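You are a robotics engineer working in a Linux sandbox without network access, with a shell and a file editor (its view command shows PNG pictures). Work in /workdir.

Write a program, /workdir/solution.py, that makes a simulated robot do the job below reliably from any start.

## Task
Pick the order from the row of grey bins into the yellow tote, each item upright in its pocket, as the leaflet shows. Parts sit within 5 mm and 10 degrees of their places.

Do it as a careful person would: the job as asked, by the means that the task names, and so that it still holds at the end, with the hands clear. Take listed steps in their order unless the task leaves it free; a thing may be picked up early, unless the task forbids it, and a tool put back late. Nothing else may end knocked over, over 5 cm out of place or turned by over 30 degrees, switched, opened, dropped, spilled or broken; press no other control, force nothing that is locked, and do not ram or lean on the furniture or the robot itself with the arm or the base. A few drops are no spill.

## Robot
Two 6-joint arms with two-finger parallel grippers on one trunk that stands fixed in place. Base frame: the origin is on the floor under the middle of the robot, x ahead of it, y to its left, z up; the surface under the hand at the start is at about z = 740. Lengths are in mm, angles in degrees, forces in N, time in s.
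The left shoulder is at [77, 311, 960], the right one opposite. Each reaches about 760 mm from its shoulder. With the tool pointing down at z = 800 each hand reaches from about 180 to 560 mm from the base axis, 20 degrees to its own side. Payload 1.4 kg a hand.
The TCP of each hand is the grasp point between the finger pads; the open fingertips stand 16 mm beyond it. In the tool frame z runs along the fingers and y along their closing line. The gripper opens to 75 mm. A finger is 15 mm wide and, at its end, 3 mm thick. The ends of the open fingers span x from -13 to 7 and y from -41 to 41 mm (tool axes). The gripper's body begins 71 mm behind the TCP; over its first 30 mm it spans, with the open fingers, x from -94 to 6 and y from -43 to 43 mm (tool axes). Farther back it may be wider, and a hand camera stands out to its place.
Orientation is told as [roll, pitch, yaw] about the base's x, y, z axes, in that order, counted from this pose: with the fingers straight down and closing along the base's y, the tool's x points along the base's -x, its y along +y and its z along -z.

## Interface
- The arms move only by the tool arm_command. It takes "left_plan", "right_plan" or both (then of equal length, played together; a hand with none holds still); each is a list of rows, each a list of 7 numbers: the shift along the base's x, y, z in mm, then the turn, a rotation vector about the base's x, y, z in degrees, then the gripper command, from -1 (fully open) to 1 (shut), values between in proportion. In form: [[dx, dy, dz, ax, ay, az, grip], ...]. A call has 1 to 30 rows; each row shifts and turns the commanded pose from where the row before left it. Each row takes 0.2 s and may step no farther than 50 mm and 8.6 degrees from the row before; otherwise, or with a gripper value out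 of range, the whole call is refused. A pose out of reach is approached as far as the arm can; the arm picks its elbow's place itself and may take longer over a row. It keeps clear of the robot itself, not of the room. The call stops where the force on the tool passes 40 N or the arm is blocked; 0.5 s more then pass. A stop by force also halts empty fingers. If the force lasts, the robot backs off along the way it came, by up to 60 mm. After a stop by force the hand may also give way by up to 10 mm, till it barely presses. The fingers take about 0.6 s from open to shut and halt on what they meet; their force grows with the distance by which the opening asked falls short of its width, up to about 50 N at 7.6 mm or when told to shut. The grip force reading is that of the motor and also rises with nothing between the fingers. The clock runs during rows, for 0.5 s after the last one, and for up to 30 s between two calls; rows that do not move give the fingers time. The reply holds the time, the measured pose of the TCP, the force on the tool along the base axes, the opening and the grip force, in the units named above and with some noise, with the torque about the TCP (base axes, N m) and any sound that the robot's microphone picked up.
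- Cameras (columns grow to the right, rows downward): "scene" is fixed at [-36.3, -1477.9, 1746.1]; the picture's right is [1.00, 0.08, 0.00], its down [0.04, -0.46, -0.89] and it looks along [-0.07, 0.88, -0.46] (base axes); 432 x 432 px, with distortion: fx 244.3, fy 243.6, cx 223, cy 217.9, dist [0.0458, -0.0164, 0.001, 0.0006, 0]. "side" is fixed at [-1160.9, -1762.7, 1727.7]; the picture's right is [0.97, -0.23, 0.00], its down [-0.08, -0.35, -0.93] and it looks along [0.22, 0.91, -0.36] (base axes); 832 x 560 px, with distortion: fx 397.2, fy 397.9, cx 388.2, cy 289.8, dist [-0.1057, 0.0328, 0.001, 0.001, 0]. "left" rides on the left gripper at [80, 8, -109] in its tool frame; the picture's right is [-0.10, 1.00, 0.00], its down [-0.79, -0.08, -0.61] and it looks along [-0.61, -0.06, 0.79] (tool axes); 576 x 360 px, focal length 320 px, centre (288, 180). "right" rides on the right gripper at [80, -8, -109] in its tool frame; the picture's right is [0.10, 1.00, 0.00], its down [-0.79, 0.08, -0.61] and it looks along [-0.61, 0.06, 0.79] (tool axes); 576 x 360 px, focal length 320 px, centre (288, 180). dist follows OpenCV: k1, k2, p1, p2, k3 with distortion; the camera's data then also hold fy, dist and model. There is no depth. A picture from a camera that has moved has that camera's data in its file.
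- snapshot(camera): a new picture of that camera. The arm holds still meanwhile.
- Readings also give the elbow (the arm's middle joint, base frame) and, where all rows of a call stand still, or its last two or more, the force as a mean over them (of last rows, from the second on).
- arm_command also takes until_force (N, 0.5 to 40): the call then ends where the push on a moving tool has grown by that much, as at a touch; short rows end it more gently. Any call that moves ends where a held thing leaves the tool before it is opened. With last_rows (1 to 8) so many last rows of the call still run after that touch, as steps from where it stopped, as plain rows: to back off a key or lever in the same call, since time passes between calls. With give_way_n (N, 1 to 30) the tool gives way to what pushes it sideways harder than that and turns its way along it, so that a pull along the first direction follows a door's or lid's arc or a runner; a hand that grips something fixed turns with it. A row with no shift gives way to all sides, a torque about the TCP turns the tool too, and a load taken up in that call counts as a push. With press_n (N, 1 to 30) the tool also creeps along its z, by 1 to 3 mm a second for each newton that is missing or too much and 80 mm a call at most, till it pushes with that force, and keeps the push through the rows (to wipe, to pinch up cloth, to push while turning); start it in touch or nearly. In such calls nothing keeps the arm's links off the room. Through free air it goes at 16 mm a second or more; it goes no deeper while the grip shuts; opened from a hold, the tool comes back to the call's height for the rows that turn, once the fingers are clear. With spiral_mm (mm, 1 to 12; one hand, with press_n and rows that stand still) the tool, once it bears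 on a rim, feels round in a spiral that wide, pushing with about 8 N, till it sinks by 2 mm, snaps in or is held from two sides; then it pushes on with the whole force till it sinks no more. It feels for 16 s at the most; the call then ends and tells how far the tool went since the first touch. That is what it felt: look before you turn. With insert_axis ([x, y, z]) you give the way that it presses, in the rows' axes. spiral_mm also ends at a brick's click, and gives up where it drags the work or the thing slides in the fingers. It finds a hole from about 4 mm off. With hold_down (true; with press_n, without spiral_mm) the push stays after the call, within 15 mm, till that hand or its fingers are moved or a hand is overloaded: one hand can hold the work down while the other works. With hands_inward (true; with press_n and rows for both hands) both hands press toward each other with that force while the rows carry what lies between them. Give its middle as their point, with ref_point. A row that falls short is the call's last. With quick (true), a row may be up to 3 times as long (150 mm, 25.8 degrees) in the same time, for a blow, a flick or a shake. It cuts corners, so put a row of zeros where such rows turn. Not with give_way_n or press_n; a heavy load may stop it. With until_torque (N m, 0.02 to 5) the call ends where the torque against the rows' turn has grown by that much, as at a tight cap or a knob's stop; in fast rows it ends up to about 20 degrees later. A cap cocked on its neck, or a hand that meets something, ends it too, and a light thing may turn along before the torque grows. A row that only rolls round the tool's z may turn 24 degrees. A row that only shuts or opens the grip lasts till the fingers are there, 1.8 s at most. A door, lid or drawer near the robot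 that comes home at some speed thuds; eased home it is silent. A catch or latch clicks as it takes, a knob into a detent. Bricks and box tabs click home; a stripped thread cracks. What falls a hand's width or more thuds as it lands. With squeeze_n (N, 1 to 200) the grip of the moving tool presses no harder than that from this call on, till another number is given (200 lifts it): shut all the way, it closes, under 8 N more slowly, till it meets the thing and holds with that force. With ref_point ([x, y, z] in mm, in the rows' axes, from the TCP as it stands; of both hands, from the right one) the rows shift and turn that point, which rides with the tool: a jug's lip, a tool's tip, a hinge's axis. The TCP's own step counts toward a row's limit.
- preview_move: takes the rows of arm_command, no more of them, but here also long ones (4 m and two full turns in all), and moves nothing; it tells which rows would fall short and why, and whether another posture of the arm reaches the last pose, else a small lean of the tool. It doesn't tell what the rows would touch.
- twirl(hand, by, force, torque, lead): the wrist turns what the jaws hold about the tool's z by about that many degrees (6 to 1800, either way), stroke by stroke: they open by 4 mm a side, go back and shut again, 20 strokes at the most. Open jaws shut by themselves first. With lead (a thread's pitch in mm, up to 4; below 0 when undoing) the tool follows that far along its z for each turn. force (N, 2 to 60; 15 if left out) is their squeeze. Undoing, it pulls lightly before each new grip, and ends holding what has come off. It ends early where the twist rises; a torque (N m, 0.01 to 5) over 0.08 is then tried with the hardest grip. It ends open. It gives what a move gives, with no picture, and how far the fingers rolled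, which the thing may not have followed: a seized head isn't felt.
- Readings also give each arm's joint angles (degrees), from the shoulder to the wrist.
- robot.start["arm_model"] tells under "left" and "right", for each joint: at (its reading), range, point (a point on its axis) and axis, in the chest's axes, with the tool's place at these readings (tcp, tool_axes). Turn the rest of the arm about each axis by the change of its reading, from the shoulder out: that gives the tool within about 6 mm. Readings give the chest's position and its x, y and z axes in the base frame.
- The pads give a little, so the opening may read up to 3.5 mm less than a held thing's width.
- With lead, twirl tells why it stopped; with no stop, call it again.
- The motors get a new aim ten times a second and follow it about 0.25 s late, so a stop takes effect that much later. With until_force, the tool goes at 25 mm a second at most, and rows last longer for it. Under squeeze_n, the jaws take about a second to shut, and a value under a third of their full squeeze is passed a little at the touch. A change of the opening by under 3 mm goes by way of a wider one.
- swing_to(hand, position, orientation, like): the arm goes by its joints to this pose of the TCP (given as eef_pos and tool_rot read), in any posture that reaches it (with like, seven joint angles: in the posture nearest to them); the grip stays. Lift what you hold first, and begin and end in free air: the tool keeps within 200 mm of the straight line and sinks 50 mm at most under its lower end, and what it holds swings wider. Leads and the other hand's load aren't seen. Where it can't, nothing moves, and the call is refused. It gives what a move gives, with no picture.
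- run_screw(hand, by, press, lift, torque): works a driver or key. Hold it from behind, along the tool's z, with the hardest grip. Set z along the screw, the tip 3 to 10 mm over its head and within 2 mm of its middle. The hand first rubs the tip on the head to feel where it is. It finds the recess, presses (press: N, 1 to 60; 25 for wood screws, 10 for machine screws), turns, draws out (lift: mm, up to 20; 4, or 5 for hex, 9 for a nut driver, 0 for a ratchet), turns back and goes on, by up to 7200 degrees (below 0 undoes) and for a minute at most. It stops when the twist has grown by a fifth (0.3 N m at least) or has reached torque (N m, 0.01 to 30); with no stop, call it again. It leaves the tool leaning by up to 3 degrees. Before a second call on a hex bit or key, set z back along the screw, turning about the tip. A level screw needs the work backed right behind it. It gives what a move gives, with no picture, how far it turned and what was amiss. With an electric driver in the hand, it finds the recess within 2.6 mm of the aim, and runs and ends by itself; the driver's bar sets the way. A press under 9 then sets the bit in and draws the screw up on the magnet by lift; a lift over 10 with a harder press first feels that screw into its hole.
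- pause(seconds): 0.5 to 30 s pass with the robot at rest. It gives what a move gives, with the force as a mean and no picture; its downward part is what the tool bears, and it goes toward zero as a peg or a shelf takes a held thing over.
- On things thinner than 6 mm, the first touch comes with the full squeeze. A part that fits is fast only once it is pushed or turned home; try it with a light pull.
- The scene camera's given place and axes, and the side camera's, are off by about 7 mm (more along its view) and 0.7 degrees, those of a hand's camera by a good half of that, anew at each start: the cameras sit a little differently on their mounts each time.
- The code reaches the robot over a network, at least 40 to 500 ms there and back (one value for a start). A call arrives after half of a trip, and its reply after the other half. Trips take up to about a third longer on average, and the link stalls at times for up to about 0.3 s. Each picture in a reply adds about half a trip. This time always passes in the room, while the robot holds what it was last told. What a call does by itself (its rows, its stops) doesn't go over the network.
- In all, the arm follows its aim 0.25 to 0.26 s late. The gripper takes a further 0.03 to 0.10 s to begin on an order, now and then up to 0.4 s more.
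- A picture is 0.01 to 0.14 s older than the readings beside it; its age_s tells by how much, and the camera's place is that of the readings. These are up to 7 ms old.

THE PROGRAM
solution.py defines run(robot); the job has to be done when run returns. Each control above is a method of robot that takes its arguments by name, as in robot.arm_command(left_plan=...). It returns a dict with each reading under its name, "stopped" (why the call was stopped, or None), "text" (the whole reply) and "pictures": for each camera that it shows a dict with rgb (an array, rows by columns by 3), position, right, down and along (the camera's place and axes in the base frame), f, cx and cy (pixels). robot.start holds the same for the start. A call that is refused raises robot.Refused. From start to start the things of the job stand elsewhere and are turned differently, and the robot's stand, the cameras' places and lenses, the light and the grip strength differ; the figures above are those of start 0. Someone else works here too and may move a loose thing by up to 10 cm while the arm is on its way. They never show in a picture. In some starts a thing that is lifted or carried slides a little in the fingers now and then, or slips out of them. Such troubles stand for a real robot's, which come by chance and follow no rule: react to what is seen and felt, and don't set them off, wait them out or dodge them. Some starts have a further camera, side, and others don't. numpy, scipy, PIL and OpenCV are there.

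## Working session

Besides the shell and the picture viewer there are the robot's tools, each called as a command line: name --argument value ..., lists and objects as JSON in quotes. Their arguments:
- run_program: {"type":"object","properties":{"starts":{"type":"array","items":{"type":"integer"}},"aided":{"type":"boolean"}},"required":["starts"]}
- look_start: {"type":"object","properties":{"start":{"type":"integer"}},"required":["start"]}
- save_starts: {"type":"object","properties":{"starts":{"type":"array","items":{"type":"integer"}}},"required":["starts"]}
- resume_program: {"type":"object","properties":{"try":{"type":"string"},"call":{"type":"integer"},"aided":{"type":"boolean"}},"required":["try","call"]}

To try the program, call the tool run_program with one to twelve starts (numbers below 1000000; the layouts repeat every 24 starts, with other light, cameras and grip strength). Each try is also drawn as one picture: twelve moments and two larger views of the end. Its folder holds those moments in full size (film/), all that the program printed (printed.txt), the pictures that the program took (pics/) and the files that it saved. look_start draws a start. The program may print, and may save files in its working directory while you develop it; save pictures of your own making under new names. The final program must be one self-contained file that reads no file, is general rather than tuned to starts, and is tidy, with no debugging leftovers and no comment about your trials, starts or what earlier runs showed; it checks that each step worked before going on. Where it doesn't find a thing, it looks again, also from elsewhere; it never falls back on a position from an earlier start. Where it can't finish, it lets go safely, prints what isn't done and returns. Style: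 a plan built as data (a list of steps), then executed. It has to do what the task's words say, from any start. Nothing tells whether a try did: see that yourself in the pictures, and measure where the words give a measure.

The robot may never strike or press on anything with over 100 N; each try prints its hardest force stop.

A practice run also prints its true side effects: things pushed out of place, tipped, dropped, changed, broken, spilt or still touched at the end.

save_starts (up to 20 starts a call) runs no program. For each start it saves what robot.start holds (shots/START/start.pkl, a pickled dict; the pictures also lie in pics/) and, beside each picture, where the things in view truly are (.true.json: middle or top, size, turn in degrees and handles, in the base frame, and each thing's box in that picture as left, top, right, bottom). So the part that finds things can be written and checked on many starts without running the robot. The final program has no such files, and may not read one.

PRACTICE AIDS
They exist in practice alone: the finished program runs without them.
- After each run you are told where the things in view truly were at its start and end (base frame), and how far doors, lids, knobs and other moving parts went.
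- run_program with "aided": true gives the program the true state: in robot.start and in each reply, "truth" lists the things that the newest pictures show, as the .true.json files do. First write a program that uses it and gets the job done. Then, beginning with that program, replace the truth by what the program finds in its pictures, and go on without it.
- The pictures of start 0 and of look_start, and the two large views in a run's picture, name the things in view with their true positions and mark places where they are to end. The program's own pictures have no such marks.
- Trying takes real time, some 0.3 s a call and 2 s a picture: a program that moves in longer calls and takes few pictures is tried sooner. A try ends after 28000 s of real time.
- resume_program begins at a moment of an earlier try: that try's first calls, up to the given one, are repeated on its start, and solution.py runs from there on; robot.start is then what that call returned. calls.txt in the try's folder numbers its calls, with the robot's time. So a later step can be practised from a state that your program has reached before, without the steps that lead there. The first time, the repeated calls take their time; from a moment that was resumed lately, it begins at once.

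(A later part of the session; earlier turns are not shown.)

```bash
cd /workdir && ls && wc -l src/*.py && cat build.sh && cat src/a_base.py
```

```text
__pycache__
build.sh
dev.py
exp1.py
exp2.py
exp3.py
exp4.py
exp_head.py
hooks.py
kin.py
montage.py
pics
runs
shots
solution.py
src
start0
t1.py
t10.py
t11.py
t12.py
t13.py
t14.py
t15.py
t16.py
t2.py
t20.py
t21.py
t22.py
t23.py
t24.py
t25.py
t26.py
t27.py
t28.py
t3.py
t4.py
t5.py
t6.py
t7.py
t8.py
tmp
vis.py
  216 src/a_base.py
  205 src/b_arm.py
  445 src/c_see.py
  133 src/d_plan.py
  381 src/e_job.py
 1380 total
#!/bin/bash
# build.sh -> clean solution.py ; build.sh dev -> with logging hooks
cd /workdir; cat src/[a-z]_*.py > solution.py
[ "$1" = dev ] && cat hooks.py >> solution.py
python3 -m py_compile solution.py && wc -l solution.py
"""Pick an order from the grey bins into the pockets of the yellow tote.

The hand cameras are calibrated on the tote, the table is surveyed, and a list of steps that
follows the leaflet is carried out. Every grasp and every release is planned against a model of
what stands on the table, aimed with a fresh picture and checked afterwards.

Lengths are in mm and angles in degrees. A pose is a 4 x 4 matrix. Poses are true poses in the
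base frame unless they are called "read", which is what the motors tell and are told.
"""
from collections import namedtuple
from dataclasses import dataclass

import cv2
import numpy as np
from scipy.optimize import least_squares, linear_sum_assignment
from scipy.spatial.transform import Rotation

# ---------------------------------------------------------------------------------------------
# The job
# ---------------------------------------------------------------------------------------------

# Half the footprint, the height, and the hue with its tolerance.
Kind = namedtuple("Kind", "name half height round hue")

VITAMIN = Kind("vitamin jar", (22, 22), 86, True, (27, 6))
LIGHTS = Kind("fairy light box", (22, 22), 90, False, (214, 12))
MINT = Kind("mint tin", (22, 22), 86, True, (138, 18))
CRAYON = Kind("crayon box", (26, 14), 92, False, (4, 8))
ZINC = Kind("zinc jar", (22, 22), 86, True, (266, 15))
LIQUORICE = Kind("liquorice tin", (22, 22), 86, True, None)
BULB = Kind("bulb box", (21, 21), 78, False, None)
CHALK = Kind("chalk box", (25, 13), 84, False, (45, 6))
BIN = Kind("bin", (97, 72), 65, False, None)
TOTE = Kind("tote", (179.1, 92.9), 41.4, False, (57, 9))
OTHER_GOODS = (ZINC, LIQUORICE, BULB, CHALK)

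# The leaflet's steps in their order: the goods, and their pockets as (column, row). Columns
# count from the tote's middle toward the box pockets, row 1 is the one with the square pockets.
LEAFLET = (
    (VITAMIN, ((-2, 1), (-1, 1), (0, -1))),
    (LIGHTS, ((1, 1), (2, 1))),
    (MINT, ((-2, -1), (-1, -1), (0, 1))),
    (CRAYON, ((1, -1), (2, -1))),
)
ORDERED_GOODS = tuple(kind for kind, _ in LEAFLET)
POCKETS = {pocket: kind for kind, pockets in LEAFLET for pocket in pockets}

TABLE = 740.0
FLOOR = 4.2                     # of a bin or the tote, above the table
BIN_WALL = 7.0
POCKET_PITCH = (69.0, 43.0)
POCKET_PLAY = 1.8
FOAM_TOP = 32.1
CHAMFER = 3.1
TOTE_INSIDE = (172.6, 85.95)


class Failure(Exception):
    """A step did not work."""


@dataclass(eq=False)
class Thing:
    """Something on the table; its pose is that of the middle of its foot."""
    kind: Kind
    pose: np.ndarray
    pocket: tuple = None

    @property
    def xy(self):
        return self.pose[:2, 3]

    @property
    def yaw(self):
        return yaw_of(self.pose)


# ---------------------------------------------------------------------------------------------
# Geometry
# ---------------------------------------------------------------------------------------------

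def turn(axis, angle):
    """The pose that turns about axis 0, 1 or 2; the angle may be an array."""
    angle = np.radians(angle)
    pose = np.tile(np.eye(4), np.shape(angle) + (1, 1))
    i, j = (axis + 1) % 3, (axis + 2) % 3
    pose[..., i, i] = pose[..., j, j] = np.cos(angle)
    pose[..., j, i] = np.sin(angle)
    pose[..., i, j] = -np.sin(angle)
    return pose


def shift(x=0.0, y=0.0, z=0.0):
    offset = np.stack(np.broadcast_arrays(x, y, z), -1)
    pose = np.tile(np.eye(4), offset.shape[:-1] + (1, 1))
    pose[..., :3, 3] = offset
    return pose


def nudge(six):
    """The pose made of a shift and a rotation vector."""
    pose = np.eye(4)
    pose[:3, 3] = six[:3]
    pose[:3, :3] = cv2.Rodrigues(np.radians(np.asarray(six[3:6], float)))[0]
    return pose


def six_of(pose):
    return np.concatenate([pose[..., :3, 3],
                           Rotation.from_matrix(pose[..., :3, :3]).as_rotvec(degrees=True)], -1)


def inverse(pose):
    return np.linalg.inv(pose)


def carry(pose, points):
    return points @ np.swapaxes(pose[..., :3, :3], -1, -2) + pose[..., None, :3, 3]


def yaw_of(pose):
    return np.degrees(np.arctan2(pose[..., 1, 0], pose[..., 0, 0]))


def tilt_of(pose):
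    return np.degrees(np.arccos(np.clip(pose[..., 2, 2], -1, 1)))


def wrap(angle, period=360.0):
    return (angle + period / 2) % period - period / 2


def standing(x, y, z, yaw):
    return shift(x, y, z) @ turn(2, yaw)


def at_height(pose, z):
    return shift(z=z - pose[2, 3]) @ pose


def tool_pose(x, y, z, heading, lean):
    """The fingers close level and lean from straight down toward the heading."""
    return standing(x, y, z, heading) @ turn(1, 180.0 - np.asarray(lean))


def outline_distance(kind, points):
    """Signed distance of points, given in a thing's own frame, from its outline."""
    if kind.round:
        return np.hypot(points[..., 0], points[..., 1]) - kind.half[0]
    return box_distance(abs(points[..., 0]) - kind.half[0], abs(points[..., 1]) - kind.half[1])


def box_distance(a, b):
    return np.hypot(np.maximum(a, 0), np.maximum(b, 0)) + np.minimum(np.maximum(a, b), 0)


def solid_distance(thing, points):
    """Signed distance of points from a thing; bins and the tote are hollow."""
    local = (points - thing.pose[:3, 3]) @ thing.pose[:3, :3]
    side, height = outline_distance(thing.kind, local), local[..., 2]
    above = height - thing.kind.height
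    if thing.kind not in (BIN, TOTE):
        return box_distance(side, np.maximum(above, -height))
    rim = box_distance(abs(side + BIN_WALL / 2) - BIN_WALL / 2, above)
    return np.minimum(rim, box_distance(side, height - (FOAM_TOP if thing.kind is TOTE else FLOOR)))


def pocket_pose(tote_pose, pocket):
    return tote_pose @ shift(pocket[0] * POCKET_PITCH[0], pocket[1] * POCKET_PITCH[1], FLOOR)


# ---------------------------------------------------------------------------------------------
# The arm's model. Joints: heading, shoulder, elbow, wrist pitch, wrist side, roll.
# ---------------------------------------------------------------------------------------------

SHOULDER_OUT, UPPER_ARM, FOREARM, ELBOW_BEND = 20.0, 264.0, 252.25, 13.76
WRIST, HAND, CRANK = 74.0, 166.3, 44.0
JOINT_LOW = np.array([-120.0, -88.0, 22.0, -88.0, -88.0, -118.0])
JOINT_HIGH = np.array([120.0, 118.0, 175.0, 88.0, 88.0, 118.0])
FULL_OPENING = 75.0

# A finger in the tool frame: the x of its front and back edge, and its thickness, along z.
FINGER_Z = (16, 8, 0, -12, -21, -30, -42, -53)
FINGER_FRONT = 7.0
FINGER_BACK = (-12, -20, -28, -35, -41, -47, -57, -85)
FINGER_THICKNESS = (2.5, 3.5, 4.5, 6.5, 10, 14, 18.5, 23)


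def forward_kinematics(q):
    """The tool's pose, from the point where the first joint's axis is at shoulder height."""
    heading, shoulder, elbow, pitch, side, roll = np.moveaxis(q, -1, 0)
    return (turn(2, heading) @ shift(SHOULDER_OUT) @ turn(1, shoulder) @ shift(z=UPPER_ARM)
            @ turn(1, elbow - ELBOW_BEND) @ shift(z=FOREARM) @ turn(1, pitch + ELBOW_BEND)
            @ shift(z=WRIST) @ turn(0, -side) @ turn(2, roll) @ shift(CRANK, 0, HAND))


def inverse_kinematics(pose):
    """The joints for a pose; beyond reach the elbow reads less than straight."""
    x, z = pose[..., :3, 0], pose[..., :3, 2]
    wrist = pose[..., :3, 3] - HAND * z - CRANK * x
    heading = np.arctan2(wrist[..., 1], wrist[..., 0])
    out = np.stack([np.cos(heading), np.sin(heading), 0 * heading], -1)
    side = np.arcsin(np.clip(z[..., 1] * out[..., 0] - z[..., 0] * out[..., 1], -1, 1))
    slope = np.arctan2((z * out).sum(-1), z[..., 2]) % (2 * np.pi)
    far = (wrist * out).sum(-1) - SHOULDER_OUT - WRIST * np.sin(slope)
    high = wrist[..., 2] - WRIST * np.cos(slope)
    cosine = (far ** 2 + high ** 2 - UPPER_ARM ** 2 - FOREARM ** 2) / (2 * UPPER_ARM * FOREARM)
    bend = np.arccos(np.clip(cosine, -1, 1))
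    shoulder = np.arctan2(far, high) - np.arctan2(FOREARM * np.sin(bend),
                                                  UPPER_ARM + FOREARM * np.cos(bend))
    level = np.cos(slope)[..., None] * out - np.sin(slope)[..., None] * np.array([0, 0, 1.0])
    roll = np.arctan2((x * np.cross(z, level)).sum(-1), (x * level).sum(-1))
    q = np.degrees(np.stack([heading, shoulder, bend, slope - shoulder - bend, side, roll], -1))
    q[..., 2] += ELBOW_BEND - 100 * np.maximum(cosine - 1, 0)
    q[..., 3] -= ELBOW_BEND
    return q
```

```bash
cd /workdir && cat src/b_arm.py
```

```text
def gravity_torques(q):
    """What the arm's own weight puts on the shoulder, elbow, wrist pitch and wrist side, in N m."""
    _, shoulder, elbow, pitch, side, _ = np.moveaxis(np.radians(q), -1, 0)
    slope = shoulder + elbow + pitch
    at_pitch = np.sin(slope) * (0.94 + 0.45 * np.cos(side))
    at_elbow = at_pitch + 5.1 * np.sin(shoulder + elbow - np.radians(ELBOW_BEND))
    return np.stack([at_elbow + 8.4 * np.sin(shoulder), at_elbow, at_pitch,
                     -0.45 * np.cos(slope) * np.sin(side)], -1)


# How the true arm differs from its readings, as expected values and their spreads.
OFFSETS, SAG, FOOT, MOUNT = slice(0, 6), slice(6, 10), slice(10, 16), slice(16, 22)
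FLAWS_EXPECTED = np.array([0, 0, 0, 0, 0, 0, 0.05, 0.1, 0.5, 0.8,
                           0, 0, -7, 0, -0.9, 0, 0, 0, 0, 0, 0, 0])
FLAWS_SPREAD = np.array([1, 1.5, 1.5, 3, 2, 3.5, 0.05, 0.25, 0.25, 0.8,
                         10, 5, 5, 0.3, 0.5, 0.1, 3, 3, 3, 0.4, 0.4, 0.4])

ROW_SHIFT, ROW_TURN, MOST_ROWS = 40.0, 7.0, 30
CARRY_HEIGHT = 930.0            # of the TCP, with a load clear of everything on the table
SQUEEZE = 30.0


def camera_pose(data):
    pose = shift(*data["position"])
    axes = np.array([data["right"], data["down"], data["along"]], float).T
    pose[:3, :3] = Rotation.from_matrix(axes).as_matrix()
    return pose


def steps_between(reads):
    """The shifts and turns that lead from each of these poses to the next."""
    turns = reads[1:, :3, :3] @ np.swapaxes(reads[:-1, :3, :3], 1, 2)
    return np.hstack([np.diff(reads[:, :3, 3], axis=0), Rotation.from_matrix(turns).as_rotvec(degrees=True)])


def play(arms, paths, **options):
    """Lead arms along paths, each a function from the share of the way to the read poses.

    Gives the reason if the robot stopped on the way.
    """
    count = 1
    while True:
        steps = [steps_between(path(np.linspace(0, 1, count + 1))) for path in paths]
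        sizes = np.linalg.norm(np.concatenate(steps).reshape(-1, 2, 3), axis=2) / (ROW_SHIFT, ROW_TURN)
        if sizes.max() <= 1:
            break
        count += 1
    for first in range(0, count + 1, MOST_ROWS):
        plans = {}
        for arm, its_steps in zip(arms, steps):
            rows = np.vstack([its_steps, np.zeros(6)])[first:first + MOST_ROWS]
            plans[f"{arm.name}_plan"] = [[*row, 1 - 2 * arm.opening / FULL_OPENING] for row in rows.tolist()]
        reply = arms[0].robot.arm_command(**plans, **options)
        for arm in arms:
            arm.reply = reply
        if reply["stopped"]:
            return reply["stopped"]
    return None


class Arm:
    """One arm with its gripper and its camera, moved in true poses."""

    def __init__(self, robot, name):
        self.robot, self.name = robot, name
        self.side = 1 if name == "left" else -1
        self.base = shift(60.0, 300.0 * self.side, 960.0)
        self.flaws = FLAWS_EXPECTED.copy()
        self.reply = robot.start
        self.mount = inverse(self.read_pose()) @ camera_pose(robot.start["pictures"][name])
        self.opening = FULL_OPENING
        self.load = None

    def reading(self, name):
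        return self.reply[f"{self.name}_{name}"]

    def read_pose(self):
        roll, pitch, yaw = self.reading("tool_rot")
        return (shift(*self.reading("eef_pos")) @ turn(2, yaw) @ turn(1, pitch) @ turn(0, roll)
                @ turn(1, 180.0))

    def read_joints(self, read_pose):
        return inverse_kinematics(inverse(self.base) @ read_pose)

    @staticmethod
    def joint_errors(q, flaws):
        errors = flaws[OFFSETS] + np.zeros_like(q)
        errors[..., 1:5] += flaws[SAG] * gravity_torques(q)
        return errors

    def tool_at(self, q, flaws=None):
        flaws = self.flaws if flaws is None else flaws
        return self.base @ nudge(flaws[FOOT]) @ forward_kinematics(q + self.joint_errors(q, flaws))

    def camera_at(self, q, flaws=None):
        flaws = self.flaws if flaws is None else flaws
        return self.tool_at(q, flaws) @ self.mount @ nudge(flaws[MOUNT])

    def joints_for(self, pose):
        """What the joints have to read for the tool to be at this pose."""
        true = inverse_kinematics(inverse(self.base @ nudge(self.flaws[FOOT])) @ pose)
        return true - self.joint_errors(true - self.flaws[OFFSETS], self.flaws)

    def joint_room(self, pose):
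        """How far the joints are from their limits at this pose; below 0 it is out of reach."""
        q = self.joints_for(pose)
        straight = q[..., 2] + self.joint_errors(q, self.flaws)[..., 2] - JOINT_LOW[2]
        return np.minimum(np.minimum(q - JOINT_LOW, JOINT_HIGH - q).min(-1), straight)

    def bearing(self, xy):
        """The heading and the distance of a place, from the first joint's axis."""
        x, y = np.moveaxis(xy - self.base[:2, 3], -1, 0)
        return np.degrees(np.arctan2(y, x)), np.hypot(x, y)

    def polar_pose(self, heading, distance, z, lean, twist=0.0):
        x, y = (self.base @ turn(2, heading) @ shift(distance))[:2, 3]
        return tool_pose(x, y, z, heading + twist, lean)

    @property
    def pose(self):
        return self.tool_at(self.read_joints(self.read_pose()))

    def reachable(self, poses):
        """The poses, each leaned out as little as it takes to be within reach."""
        leaned = poses[..., None, :, :] @ turn(1, -np.arange(0.0, 30.0, 0.5))
        choice = np.minimum(self.joint_room(leaned), 0.5).argmax(-1)
        return np.take_along_axis(leaned, choice[..., None, None, None], -3)[..., 0, :, :]

    def line(self, goal):
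        start = self.pose
        turned = Rotation.from_matrix(start[:3, :3].T @ goal[:3, :3]).as_rotvec()

        def path(shares):
            poses = shift(*np.outer(goal[:3, 3] - start[:3, 3], shares)) @ start
            poses[:, :3, :3] = start[:3, :3] @ Rotation.from_rotvec(np.outer(shares, turned)).as_matrix()
            reads = self.base @ forward_kinematics(self.joints_for(self.reachable(poses)))
            reads[0] = self.read_pose()
            return reads
        return path

    def arc(self, goal):
        """A path by the joints, which never sinks below the straight line."""
        start, end = self.read_joints(self.read_pose()), self.joints_for(self.reachable(goal))

        def path(shares):
            reads = self.base @ forward_kinematics(start + np.outer(shares, end - start))
            heights = reads[:, 2, 3]
            reads[:, 2, 3] = np.maximum(heights, heights[0] + shares * (heights[-1] - heights[0]))
            return reads
        return path

    def follow(self, path, **options):
        stopped = play([self], [path], **options)
        if self.load and self.reading("width") < 0.5 * self.load.width:
            self.load, dropped = None, self.load
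            raise Failure(f"the {dropped.thing.kind.name} slipped out of the fingers")
        return stopped

    def go(self, path):
        stopped = self.follow(path)
        if stopped:
            raise Failure(f"the {self.name} arm was stopped: {stopped}")

    def feel_to(self, goal, force=9.0):
        """Go straight to a pose, slowly; tells whether something was touched on the way."""
        return bool(self.follow(self.line(goal), until_force=force))

    def settle(self, goal, within=0.8):
        """Go straight to a pose, and make up for what the soft joints stay behind."""
        for _ in range(5):
            miss = six_of(inverse(goal) @ self.pose)
            if np.linalg.norm(miss[:3]) < within and np.linalg.norm(miss[3:]) < within / 2:
                return
            self.go(self.line(goal))

    def rise(self):
        if self.pose[2, 3] < CARRY_HEIGHT - 12:
            self.go(self.line(at_height(self.pose, CARRY_HEIGHT)))

    def travel(self, goal):
        """Up, across and down to a pose."""
        self.rise()
        self.go(self.arc(at_height(goal, max(goal[2, 3], CARRY_HEIGHT))))
        if goal[2, 3] < CARRY_HEIGHT:
            self.go(self.line(goal))

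    def set_fingers(self, opening):
        self.opening = float(opening)
        rows = [[0.0] * 6 + [1 - 2 * self.opening / FULL_OPENING]] * 3
        self.reply = self.robot.arm_command(**{f"{self.name}_plan": rows}, squeeze_n=SQUEEZE)

    def look(self):
        return Picture(self, self.robot.snapshot(camera=self.name)["pictures"][self.name])

    def view_of(self, place, twist=0.0, least_lean=0.0):
        """A pose from which the camera looks down on a place as steeply as the arm can."""
        heading, distance = self.bearing(place[:2])
        z, leans = CARRY_HEIGHT + 15, np.arange(least_lean, 60.0, 2.0)
        cameras = tool_pose(0.0, 0.0, z, 0.0, leans) @ self.mount
        ahead = cameras[:, 0, 3] + (cameras[:, 2, 3] - place[2]) * np.tan(np.radians(leans + 24))
        poses = np.array([self.polar_pose(heading, max(distance - gap, 200.0), z, lean, twist)
                          for gap, lean in zip(ahead, leans)])
        return poses[np.minimum(self.joint_room(poses), 6.0).argmax()]
```

```bash
cd /workdir && cat src/c_see.py
```

```text
# ---------------------------------------------------------------------------------------------
# Pictures
# ---------------------------------------------------------------------------------------------

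def white_balanced(rgb):
    image = cv2.GaussianBlur(rgb.astype(np.float32), (0, 0), 0.6)
    sample = image[::4, ::4].reshape(-1, 3)
    sample = sample[sample.sum(1) > 120]
    white = np.ones(3, np.float32)
    for limit in (0.35, 0.15, 0.08):
        grey = sample[np.ptp(sample / white, axis=1) < limit * (sample / white).max(1)]
        if len(grey) > 50:
            white = np.median(grey / grey.mean(1, keepdims=True), 0)
    return image / white


def tint_of(rgb, kind):
    """How much of this kind's colour each pixel has."""
    hue, tolerance = np.radians(kind.hue, dtype=np.float32)
    a = rgb[..., 0] - (rgb[..., 1] + rgb[..., 2]) / 2
    b = (rgb[..., 1] - rgb[..., 2]) * 0.866
    along, across = a * np.cos(hue) + b * np.sin(hue), abs(b * np.cos(hue) - a * np.sin(hue))
    return np.maximum(along - 4 * np.maximum(across - np.tan(tolerance) * abs(along), 0), 0)


def sample(image, pixels):
    x, y = np.moveaxis(np.clip(pixels, -1e4, 1e4).astype(np.float32), -1, 0)
    return cv2.remap(image, np.atleast_2d(x), np.atleast_2d(y), cv2.INTER_LINEAR,
                     borderMode=cv2.BORDER_REPLICATE).reshape(x.shape + image.shape[2:])


class Picture:
    """A hand camera's picture, and where the arm was for it."""

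    def __init__(self, arm, data):
        self.arm = arm
        self.joints = arm.read_joints(camera_pose(data) @ inverse(arm.mount))
        self.focal, self.centre = data["f"], np.array([data["cx"], data["cy"]]) - 0.5
        self.rgb = white_balanced(data["rgb"])
        self.opening = arm.reading("width")
        self.tints = {}

    @property
    def camera(self):
        return self.arm.camera_at(self.joints)

    @property
    def tool(self):
        return self.arm.tool_at(self.joints)

    def project(self, points, pose):
        """The pixels of points; pose is that of their frame in the camera's."""
        seen = points @ pose[:3, :3].T + pose[:3, 3]
        return self.focal * seen[..., :2] / np.maximum(seen[..., 2:], 1.0) + self.centre

    def tint(self, kind):
        if kind not in self.tints:
            self.tints[kind] = tint_of(self.rgb, kind)
        return self.tints[kind]

    def free(self, margin):
        """1 where the picture shows the room, 0 at its border and within margin of the hand."""
        mask = np.zeros(self.rgb.shape[:2], np.uint8)
        mask[3:-3, 3:-3] = 1
        parts = [[(x, y, -64) for x in (8, -94) for y in (-62, 62)]]
        for sign in (-1, 1):
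            parts.append([(x, sign * (self.opening / 2 + y), z)
                          for z, back, thickness in zip(FINGER_Z, FINGER_BACK, FINGER_THICKNESS)
                          for x in (FINGER_FRONT, back) for y in (0, thickness)])
        for part in parts:
            pixels = self.project(np.array(part, float), inverse(self.camera) @ self.tool)
            hull = cv2.convexHull(pixels.round().astype(np.int32))
            cv2.fillConvexPoly(mask, hull, 0)
            cv2.polylines(mask, [hull], True, 0, 2 * margin + 1)
        return mask.astype(np.float32)


# ---------------------------------------------------------------------------------------------
# Fitting the edges of a thing to a picture
# ---------------------------------------------------------------------------------------------

UP = np.array([0.0, 0.0, 1.0])

# Points on a thing's edges, their normals in the picture, and the pixels where they were found.
Sighting = namedtuple("Sighting", "picture points normals found")
# A fitted pose, the share of the visible edges that were found, and those edges.
Fit = namedtuple("Fit", "pose match sighting")


def outline(kind, step, grow=0.0):
    """Points around a thing's footprint, in their order, and the outward normals there."""
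    a, b = np.add(kind.half, grow)
    if kind.round:
        angles = np.linspace(0, 360, int(2 * np.pi * a / step), endpoint=False)
        normals = turn(2, angles)[:, :3, 0]
        return a * normals, normals
    points, normals = [], []
    for quarter, (out, along) in enumerate(((a, b), (b, a), (a, b), (b, a))):
        normal, tangent = turn(2, 90.0 * quarter)[:3, :2].T
        spread = np.linspace(-along, along, int(2 * along / step) + 1)
        points += [out * normal + place * tangent for place in spread]
        normals += [normal] * len(spread)
    return np.array(points), np.array(normals)


def goods_edges(kind, eye):
    """The silhouette from eye: points, their tangents, and directions away from the colour."""
    points, normals = outline(kind, 3.0)
    tangents = np.cross(UP, normals)
    facing = ((eye - points) * normals).sum(1) > 0
    top, foot = facing != (eye[2] > kind.height), facing != (eye[2] < 0)
    edges = [(points[top] + kind.height * UP, tangents[top], normals[top] + UP),
             (points[foot], tangents[foot], normals[foot] - UP)]
    heights = np.arange(2.0, kind.height, 3.0)[:, None]
    for index in np.flatnonzero(facing != np.roll(facing, 1)):
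        edges.append(np.broadcast_arrays(points[index] + heights * UP, UP,
                                         normals[index] + normals[index - 1]))
    return [np.concatenate(part) for part in zip(*edges)]


def tote_edges(eye):
    """Likewise for the tote's yellow: its rim, and what shows of the floors of its pockets."""
    def ray_at(points, height):
        return points + (eye - points) * ((height - points[:, 2:]) / (eye[2] - points[:, 2:]))

    edges = []

    def add(points, away, keep):
        edges.append((points[keep], np.cross(UP, away[keep]), away[keep]))

    inside = TOTE._replace(half=TOTE_INSIDE)
    lip = FOAM_TOP - CHAMFER
    for pocket, kind in POCKETS.items():
        middle = pocket_pose(np.eye(4), pocket)[:3, 3] * (1, 1, 0)
        for height, grow in ((FLOOR, 0.0), (lip, 0.0), (FOAM_TOP, CHAMFER)):
            points, normals = outline(kind, 5.0, POCKET_PLAY + grow)
            points = points + middle + height * UP
            at_floor, at_lip, at_top = (outline_distance(kind, ray_at(points, level) - middle) - POCKET_PLAY
                                        for level in (FLOOR, lip, FOAM_TOP))
            add(points, normals, (np.maximum(np.maximum(at_floor, at_lip), at_top - CHAMFER) < 0.01)
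                & (np.minimum(at_floor, at_lip) < -2)
                & (outline_distance(inside, ray_at(points, TOTE.height)) < -3))
    points, normals = outline(inside, 6.0)
    facing = ((eye - points) * normals).sum(1)
    add(points + TOTE.height * UP, -normals, facing > 0)
    add(points + FOAM_TOP * UP, -normals, facing < -10)
    points, normals = outline(TOTE, 6.0)
    add(points + TOTE.height * UP, normals, ((eye - points) * normals).sum(1) < -5)
    return [np.concatenate(part) for part in zip(*edges)]


def hidden(points, eye, things):
    """Which points lie behind one of the things, seen from eye."""
    covered = np.zeros(len(points), bool)
    for thing in things:
        start, end = carry(inverse(thing.pose), points), carry(inverse(thing.pose), eye[None])
        below = thing.kind.height - start[:, 2]
        share = np.clip(below / np.maximum(end[:, 2] - start[:, 2], 1e-3), 0, 1)
        ray = start + (end - start) * (np.linspace(0, 1, 16)[:, None] * share)[..., None]
        within = (outline_distance(thing.kind, ray) < 1.0) & (ray[..., 2] > -1)
        covered |= (within != within[0]).any(0)
    return covered


def visible_edges(picture, thing, others, held=False):
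    """The thing's edge points that the picture should show, their pixels and their normals."""
    camera = picture.camera
    view = inverse(camera) @ thing.pose
    eye = inverse(view)[:3, 3]
    points, tangents, away = tote_edges(eye) if thing.kind is TOTE else goods_edges(thing.kind, eye)
    pixels = picture.project(points, view)
    normals = (picture.project(points + 0.1 * tangents, view) - pixels)[:, ::-1] * (1, -1)
    normals *= np.sign((normals * (picture.project(points + 0.1 * away, view) - pixels)).sum(1))[:, None]
    normals /= np.linalg.norm(normals, axis=1, keepdims=True) + 1e-12
    keep = (abs(pixels - picture.centre) < picture.centre - 3).all(1)
    if not held:
        keep &= sample(picture.free(3), pixels) > 0.5
    if thing.pocket:
        keep &= points[:, 2] > FOAM_TOP
    keep &= ~hidden(carry(thing.pose, points), camera[:3, 3], [other for other in others if other is not thing])
    return points[keep], pixels[keep], normals[keep]


def best_slide(tint, pixels, normals, reach):
    """The shift in the picture, up to reach, that puts the points on the edges of a colour."""
    soft = cv2.GaussianBlur(np.sqrt(tint), (0, 0), 1.5)
    slope = np.dstack([cv2.Sobel(soft, -1, 1, 0), cv2.Sobel(soft, -1, 0, 1)])
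    steps = np.linspace(-reach, reach, 2 * int(reach / 1.5) + 1)
    slides = np.stack(np.meshgrid(steps, steps), -1).reshape(-1, 2)
    scores = -np.tanh((sample(slope, pixels + slides[:, None]) * normals).sum(-1) / 6).sum(1)
    return slides[scores.argmax()]


def find_edges(tint, pixels, normals, reach):
    """Where the colour ends along each normal, and whether it does so within reach."""
    steps = np.arange(-reach - 1, reach + 1.01, 0.5)
    lines, along = pixels[:, None] + normals[:, None] * steps[:, None], normals[:, None, ::-1] * (1, -1)
    values = np.mean([sample(tint, lines + aside * along) for aside in (-1, 0, 1)], 0)
    drops, steps = values[:, :-2] - values[:, 2:], steps[1:-1]
    best = np.clip((drops * (1 - 0.5 * (steps / (reach + 1)) ** 2)).argmax(1), 1, len(steps) - 2)
    before, peak, after = (drops[np.arange(len(best)), best + k] for k in (-1, 0, 1))
    offset = steps[best] + np.clip(0.25 * (before - after) / np.minimum(before - 2 * peak + after, -1e-6), -0.5, 0.5)
    return pixels + normals * (offset[:, None] - 0.1), (peak > 1.5) & (peak > 0.97 * np.maximum(before, after))


def misses(sighting, view):
    """How far, in pixels, the edges were found from where they should be."""
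    return ((sighting.picture.project(sighting.points, view) - sighting.found) * sighting.normals).sum(1)


def softened(errors, scale):
    return errors / np.sqrt(1 + (errors / scale) ** 2)


def trace(picture, thing, others, spread, reach, pivot=None):
    """Fit a thing's pose to a picture; it may change by about spread, in the frame pivot."""
    held = pivot is not None
    pivot = pivot if held else thing.pose
    rest, to_camera, tint = inverse(pivot) @ thing.pose, inverse(picture.camera), picture.tint(thing.kind)
    fitted, change = Thing(thing.kind, thing.pose, thing.pocket), np.zeros(6)
    others = [other for other in others if other is not thing]
    for stage, near in enumerate((7.0, 5.0, 3.0, 2.0)):
        points, pixels, normals = visible_edges(picture, fitted, others, held)
        if len(points) < 20:
            return Fit(thing.pose, 0.0, None)
        if stage == 0:
            pixels = pixels + best_slide(tint, pixels, normals, reach)
        found, sure = find_edges(tint, pixels, normals, near)
        sighting = Sighting(picture, points[sure], normals[sure], found[sure])

        def residuals(change, scale):
            errors = misses(sighting, to_camera @ pivot @ nudge(change * spread) @ rest)
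            return np.concatenate([softened(errors, scale), change])

        for scale in (50.0, near / 3)[stage > 0:]:
            change = least_squares(residuals, change, args=(scale,), method="lm").x
        fitted.pose = pivot @ nudge(change * spread) @ rest
    good = abs(misses(sighting, to_camera @ fitted.pose)) < 1.0
    return Fit(fitted.pose, good.sum() / len(points), Sighting(picture, *(part[good] for part in sighting[1:])))


def calibrate(arms, tote, sightings):
    """Find the arms' flaws and the tote's place that explain all sightings of the tote."""
    def unpack(values):
        flaws = FLAWS_EXPECTED + values[3:].reshape(len(arms), -1) * FLAWS_SPREAD
        return tote.pose @ standing(20 * values[0], 20 * values[1], 0.0, 5 * values[2]), flaws

    def residuals(values, scale):
        pose, flaws = unpack(values)
        parts = [values[3:], 0.01 * values[:3]]
        for arm, its_flaws in zip(arms, flaws):
            own = [sighting for sighting in sightings if sighting.picture.arm is arm]
            if own:
                cameras = arm.camera_at(np.array([sighting.picture.joints for sighting in own]), its_flaws)
                parts += [softened(misses(sighting, view), scale)
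                          for sighting, view in zip(own, inverse(cameras) @ pose)]
        return np.concatenate(parts)

    values = np.concatenate([np.zeros(3), *((arm.flaws - FLAWS_EXPECTED) / FLAWS_SPREAD for arm in arms)])
    for scale in (50.0, 1.5):
        values = least_squares(residuals, values, args=(scale,), method="lm", ftol=1e-3).x
    tote.pose, flaws = unpack(values)
    for arm, its_flaws in zip(arms, flaws):
        arm.flaws = its_flaws


# ---------------------------------------------------------------------------------------------
# Finding things in views from above
# ---------------------------------------------------------------------------------------------

def table_grid(cell, around=None, radius=0.0):
    """Places on the table that the arms can reach, or those around one place."""
    low, high = ((170, -720), (840, 720)) if around is None else (around - radius, around + radius)
    return np.stack(np.meshgrid(*(np.arange(a, b, cell) for a, b in zip(low, high))), -1)


def from_above(picture, image, grid, height, camera):
    """An image as it would look from above, if all of it lay at one height."""
    points = np.dstack([grid, np.full(grid.shape[:2], height)])
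    return sample(image, picture.project(points, inverse(camera)))


def stencil(kind, yaw, cell, border):
    """The signed distance from a turned footprint, on a small grid around it."""
    count = int((np.hypot(*kind.half) + border) / cell)
    steps = np.arange(-count, count + 1) * cell
    return outline_distance(kind, np.stack(np.meshgrid(steps, steps), -1) @ turn(2, yaw)[:2, :2])


def correlate(image, kernel):
    return cv2.filter2D(image, -1, kernel.astype(np.float32), borderType=cv2.BORDER_CONSTANT)


def spot_tote(picture, tilts=((0, 0),), around=None):
    """Search for the yellow rim around dark foam, trying the camera at some tilts.

    Gives the score and the tote's pose as it seems from where the camera is believed to be.
    """
    cell, camera = 5.0, picture.camera
    grid = table_grid(cell, around, 330.0)
    yellow = cv2.GaussianBlur(np.minimum(picture.tint(TOTE) / 30, 1), (0, 0), 1.5) * picture.free(0)
    kernels = {}
    for yaw in np.arange(60.0, 121.0, 4.0):
        distance = stencil(TOTE, yaw, cell, 10)
        rim, foam = np.exp(-((distance + 4) / 6) ** 2), np.exp(-((distance + 24) / 6) ** 2)
        kernels[yaw] = rim / rim.sum() - foam / foam.sum()
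    best = (0.0, None)
    for tilt in tilts:
        tilted = shift(*camera[:3, 3]) @ nudge((0, 0, 0, *tilt, 0)) @ shift(*-camera[:3, 3]) @ camera
        top = from_above(picture, yellow, grid, TABLE + TOTE.height, tilted)
        for yaw, kernel in kernels.items():
            _, score, _, (column, row) = cv2.minMaxLoc(correlate(top, kernel))
            if score > best[0]:
                best = (score, camera @ inverse(tilted) @ standing(*grid[row, column], TABLE, yaw))
    return best


def top_view(pictures, grid, height):
    """The pictures merged at one height: colour, edge directions, and where any of them saw."""
    colour, edges, weights = 0.0, 0.0, 0.0
    for picture in pictures:
        camera = picture.camera
        layers = np.dstack([cv2.GaussianBlur(picture.rgb, (0, 0), 0.6), picture.free(8)])
        top = from_above(picture, layers, grid, height, camera)
        dx, dy = (cv2.Sobel(np.sqrt(top[..., :3]), -1, *order, scale=1 / 8) for order in ((1, 0), (0, 1)))
        xx, yy, xy = (dx * dx).sum(-1), (dy * dy).sum(-1), (dx * dy).sum(-1)
        drop = camera[2, 3] - height
        steep = drop / np.sqrt(((grid - camera[:2, 3]) ** 2).sum(-1) + drop ** 2)
        weight = (cv2.erode(top[..., 3], None) * np.maximum(steep - 0.2, 0) ** 2).astype(np.float32)[..., None]
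        colour = colour + weight * top[..., :3]
        edges = edges + weight * np.dstack([xx - yy, 2 * xy]) / (xx + yy + 0.1)[..., None]
        weights = weights + weight
    return colour / (weights + 1e-9), edges / (weights + 1e-9), (weights[..., 0] > 1e-4).astype(np.float32)


def top_scores(kind, view, cell):
    """For each place, how well the top of this kind fits there, and at which yaw."""
    colour, edges, seen = view
    if kind is BIN:
        yaws = np.arange(57.0, 124.0, 3.0)
    else:
        yaws = np.arange(0.0, 1 if kind.round else 90 if kind.half[0] == kind.half[1] else 180, 7.5)
    fitting = tint_of(colour, kind) / 20 if kind.hue else 1.5 - np.ptp(colour, axis=2) / 25
    fitting = np.clip(fitting, 0, 1) * seen
    scores = []
    for yaw in yaws:
        distance = stencil(kind, yaw, cell, 6) + (BIN_WALL / 2 if kind is BIN else 0)
        dy, dx = np.gradient(distance / cell)
        line, face = np.exp(-(distance / 1.5) ** 2), distance < -3

        def along(part):
            part = part / part.sum()
            return (correlate(edges[..., 0], part * (dx * dx - dy * dy))
                    + correlate(edges[..., 1], part * 2 * dx * dy)) / np.maximum(correlate(seen, part), 0.7)

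        if kind is BIN:
            sides = [along(line * (dx * x + dy * y > 0.7)) for x, y in ((1, 0), (0, 1), (-1, 0), (0, -1))]
            scores.append((np.mean(sides, 0) + np.min(sides, 0)) / 2)
        else:
            scores.append(along(line) * np.clip(correlate(fitting, face / face.sum()) / 0.6, 0, 1) ** 2)
    return np.max(scores, 0), yaws[np.argmax(scores, 0)]


def tops_of(kind, pictures, around=None, radius=0.0):
    """Things of this kind that the pictures may show, with their scores, the best first."""
    cell = 2.5 if kind is BIN else 2.0
    grid = table_grid(cell, around, radius)
    height = TABLE + kind.height + (0.0 if kind is BIN else FLOOR / 2)
    scores, yaws = top_scores(kind, top_view(pictures, grid, height), cell)
    peaks = (scores > 0.3) & (scores == cv2.dilate(scores, np.ones((9, 9), np.uint8)))
    return sorted(((score, Thing(kind, standing(*xy, TABLE, yaw)))
                   for score, xy, yaw in zip(scores[peaks], grid[peaks], yaws[peaks])), key=lambda top: -top[0])


def stands_in(thing, container):
    return outline_distance(container.kind, carry(inverse(container.pose), thing.pose[None, :3, 3]))[0] < 0


def overlaps(thing, other):
    points, _ = outline(thing.kind, 10.0, -8.0)
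    points = carry(inverse(other.pose) @ thing.pose, points)
    return stands_in(thing, other) or outline_distance(other.kind, points).min() < 0


def grounded(thing, world):
    """The thing's pose, upright on the table or on the floor of the bin that it stands in."""
    raised = any(other.kind is BIN and stands_in(thing, other) for other in world)
    return standing(*thing.xy, TABLE + FLOOR * raised, thing.yaw)


ON_THE_TABLE = np.array([15, 15, 1.0, 0.3, 0.3, 6])


def confirm(thing, pictures, world):
    """Fit the thing to the pictures that show it best; gives the share of its edges found."""
    def size(picture):
        points, _, _ = visible_edges(picture, thing, world)
        return len(points) / np.linalg.norm(picture.camera[:3, 3] - thing.pose[:3, 3])

    thing.pose = grounded(thing, world)
    fits = [trace(picture, thing, world, ON_THE_TABLE, 6) for picture in sorted(pictures, key=size)[-3:]]
    fits = [fit for fit in fits if fit.sighting]
    if not fits:
        return 0.0
    weights = [len(fit.sighting.points) ** 2 + 1 for fit in fits]
    change = np.average([six_of(inverse(thing.pose) @ fit.pose) for fit in fits], 0, weights)
    thing.pose = thing.pose @ nudge(change)
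    thing.pose = grounded(thing, world)
    return np.average([fit.match for fit in fits], 0, weights)


def find_bins(pictures, tote):
    bins = []
    for score, candidate in tops_of(BIN, pictures):
        if score > 0.38 and candidate.xy[0] < tote.xy[0] and not any(overlaps(candidate, other) for other in [tote, *bins]):
            bins.append(candidate)
    return bins


def find_goods(wanted, pictures, world, around=None, radius=0.0):
    """Standing goods, where nothing is known to stand; wanted tells how many of each kind.

    More than that are only believed where they show clearly.
    """
    def free(thing, others):
        return not any(other.kind is not BIN and overlaps(thing, other) for other in others)

    candidates = []
    for kind, count in wanted.items():
        tops = []
        for score, thing in tops_of(kind, pictures, around, radius):
            thing.pose = grounded(thing, world)
            in_a_bin = thing.pose[2, 3] > TABLE
            if len(tops) < count + 4 and free(thing, world + tops) and (kind in ORDERED_GOODS or in_a_bin):
                tops.append(thing)
                candidates.append((score * (0.4 + confirm(thing, pictures, world) if kind.hue else 1.0), thing))
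    found = []
    for score, thing in sorted(candidates, key=lambda candidate: -candidate[0]):
        expected = sum(other.kind is thing.kind for other in found) < wanted[thing.kind]
        if score > (0.38 if expected else 0.7) and free(thing, world + found):
            thing.score = score
            found.append(thing)
    return found
```

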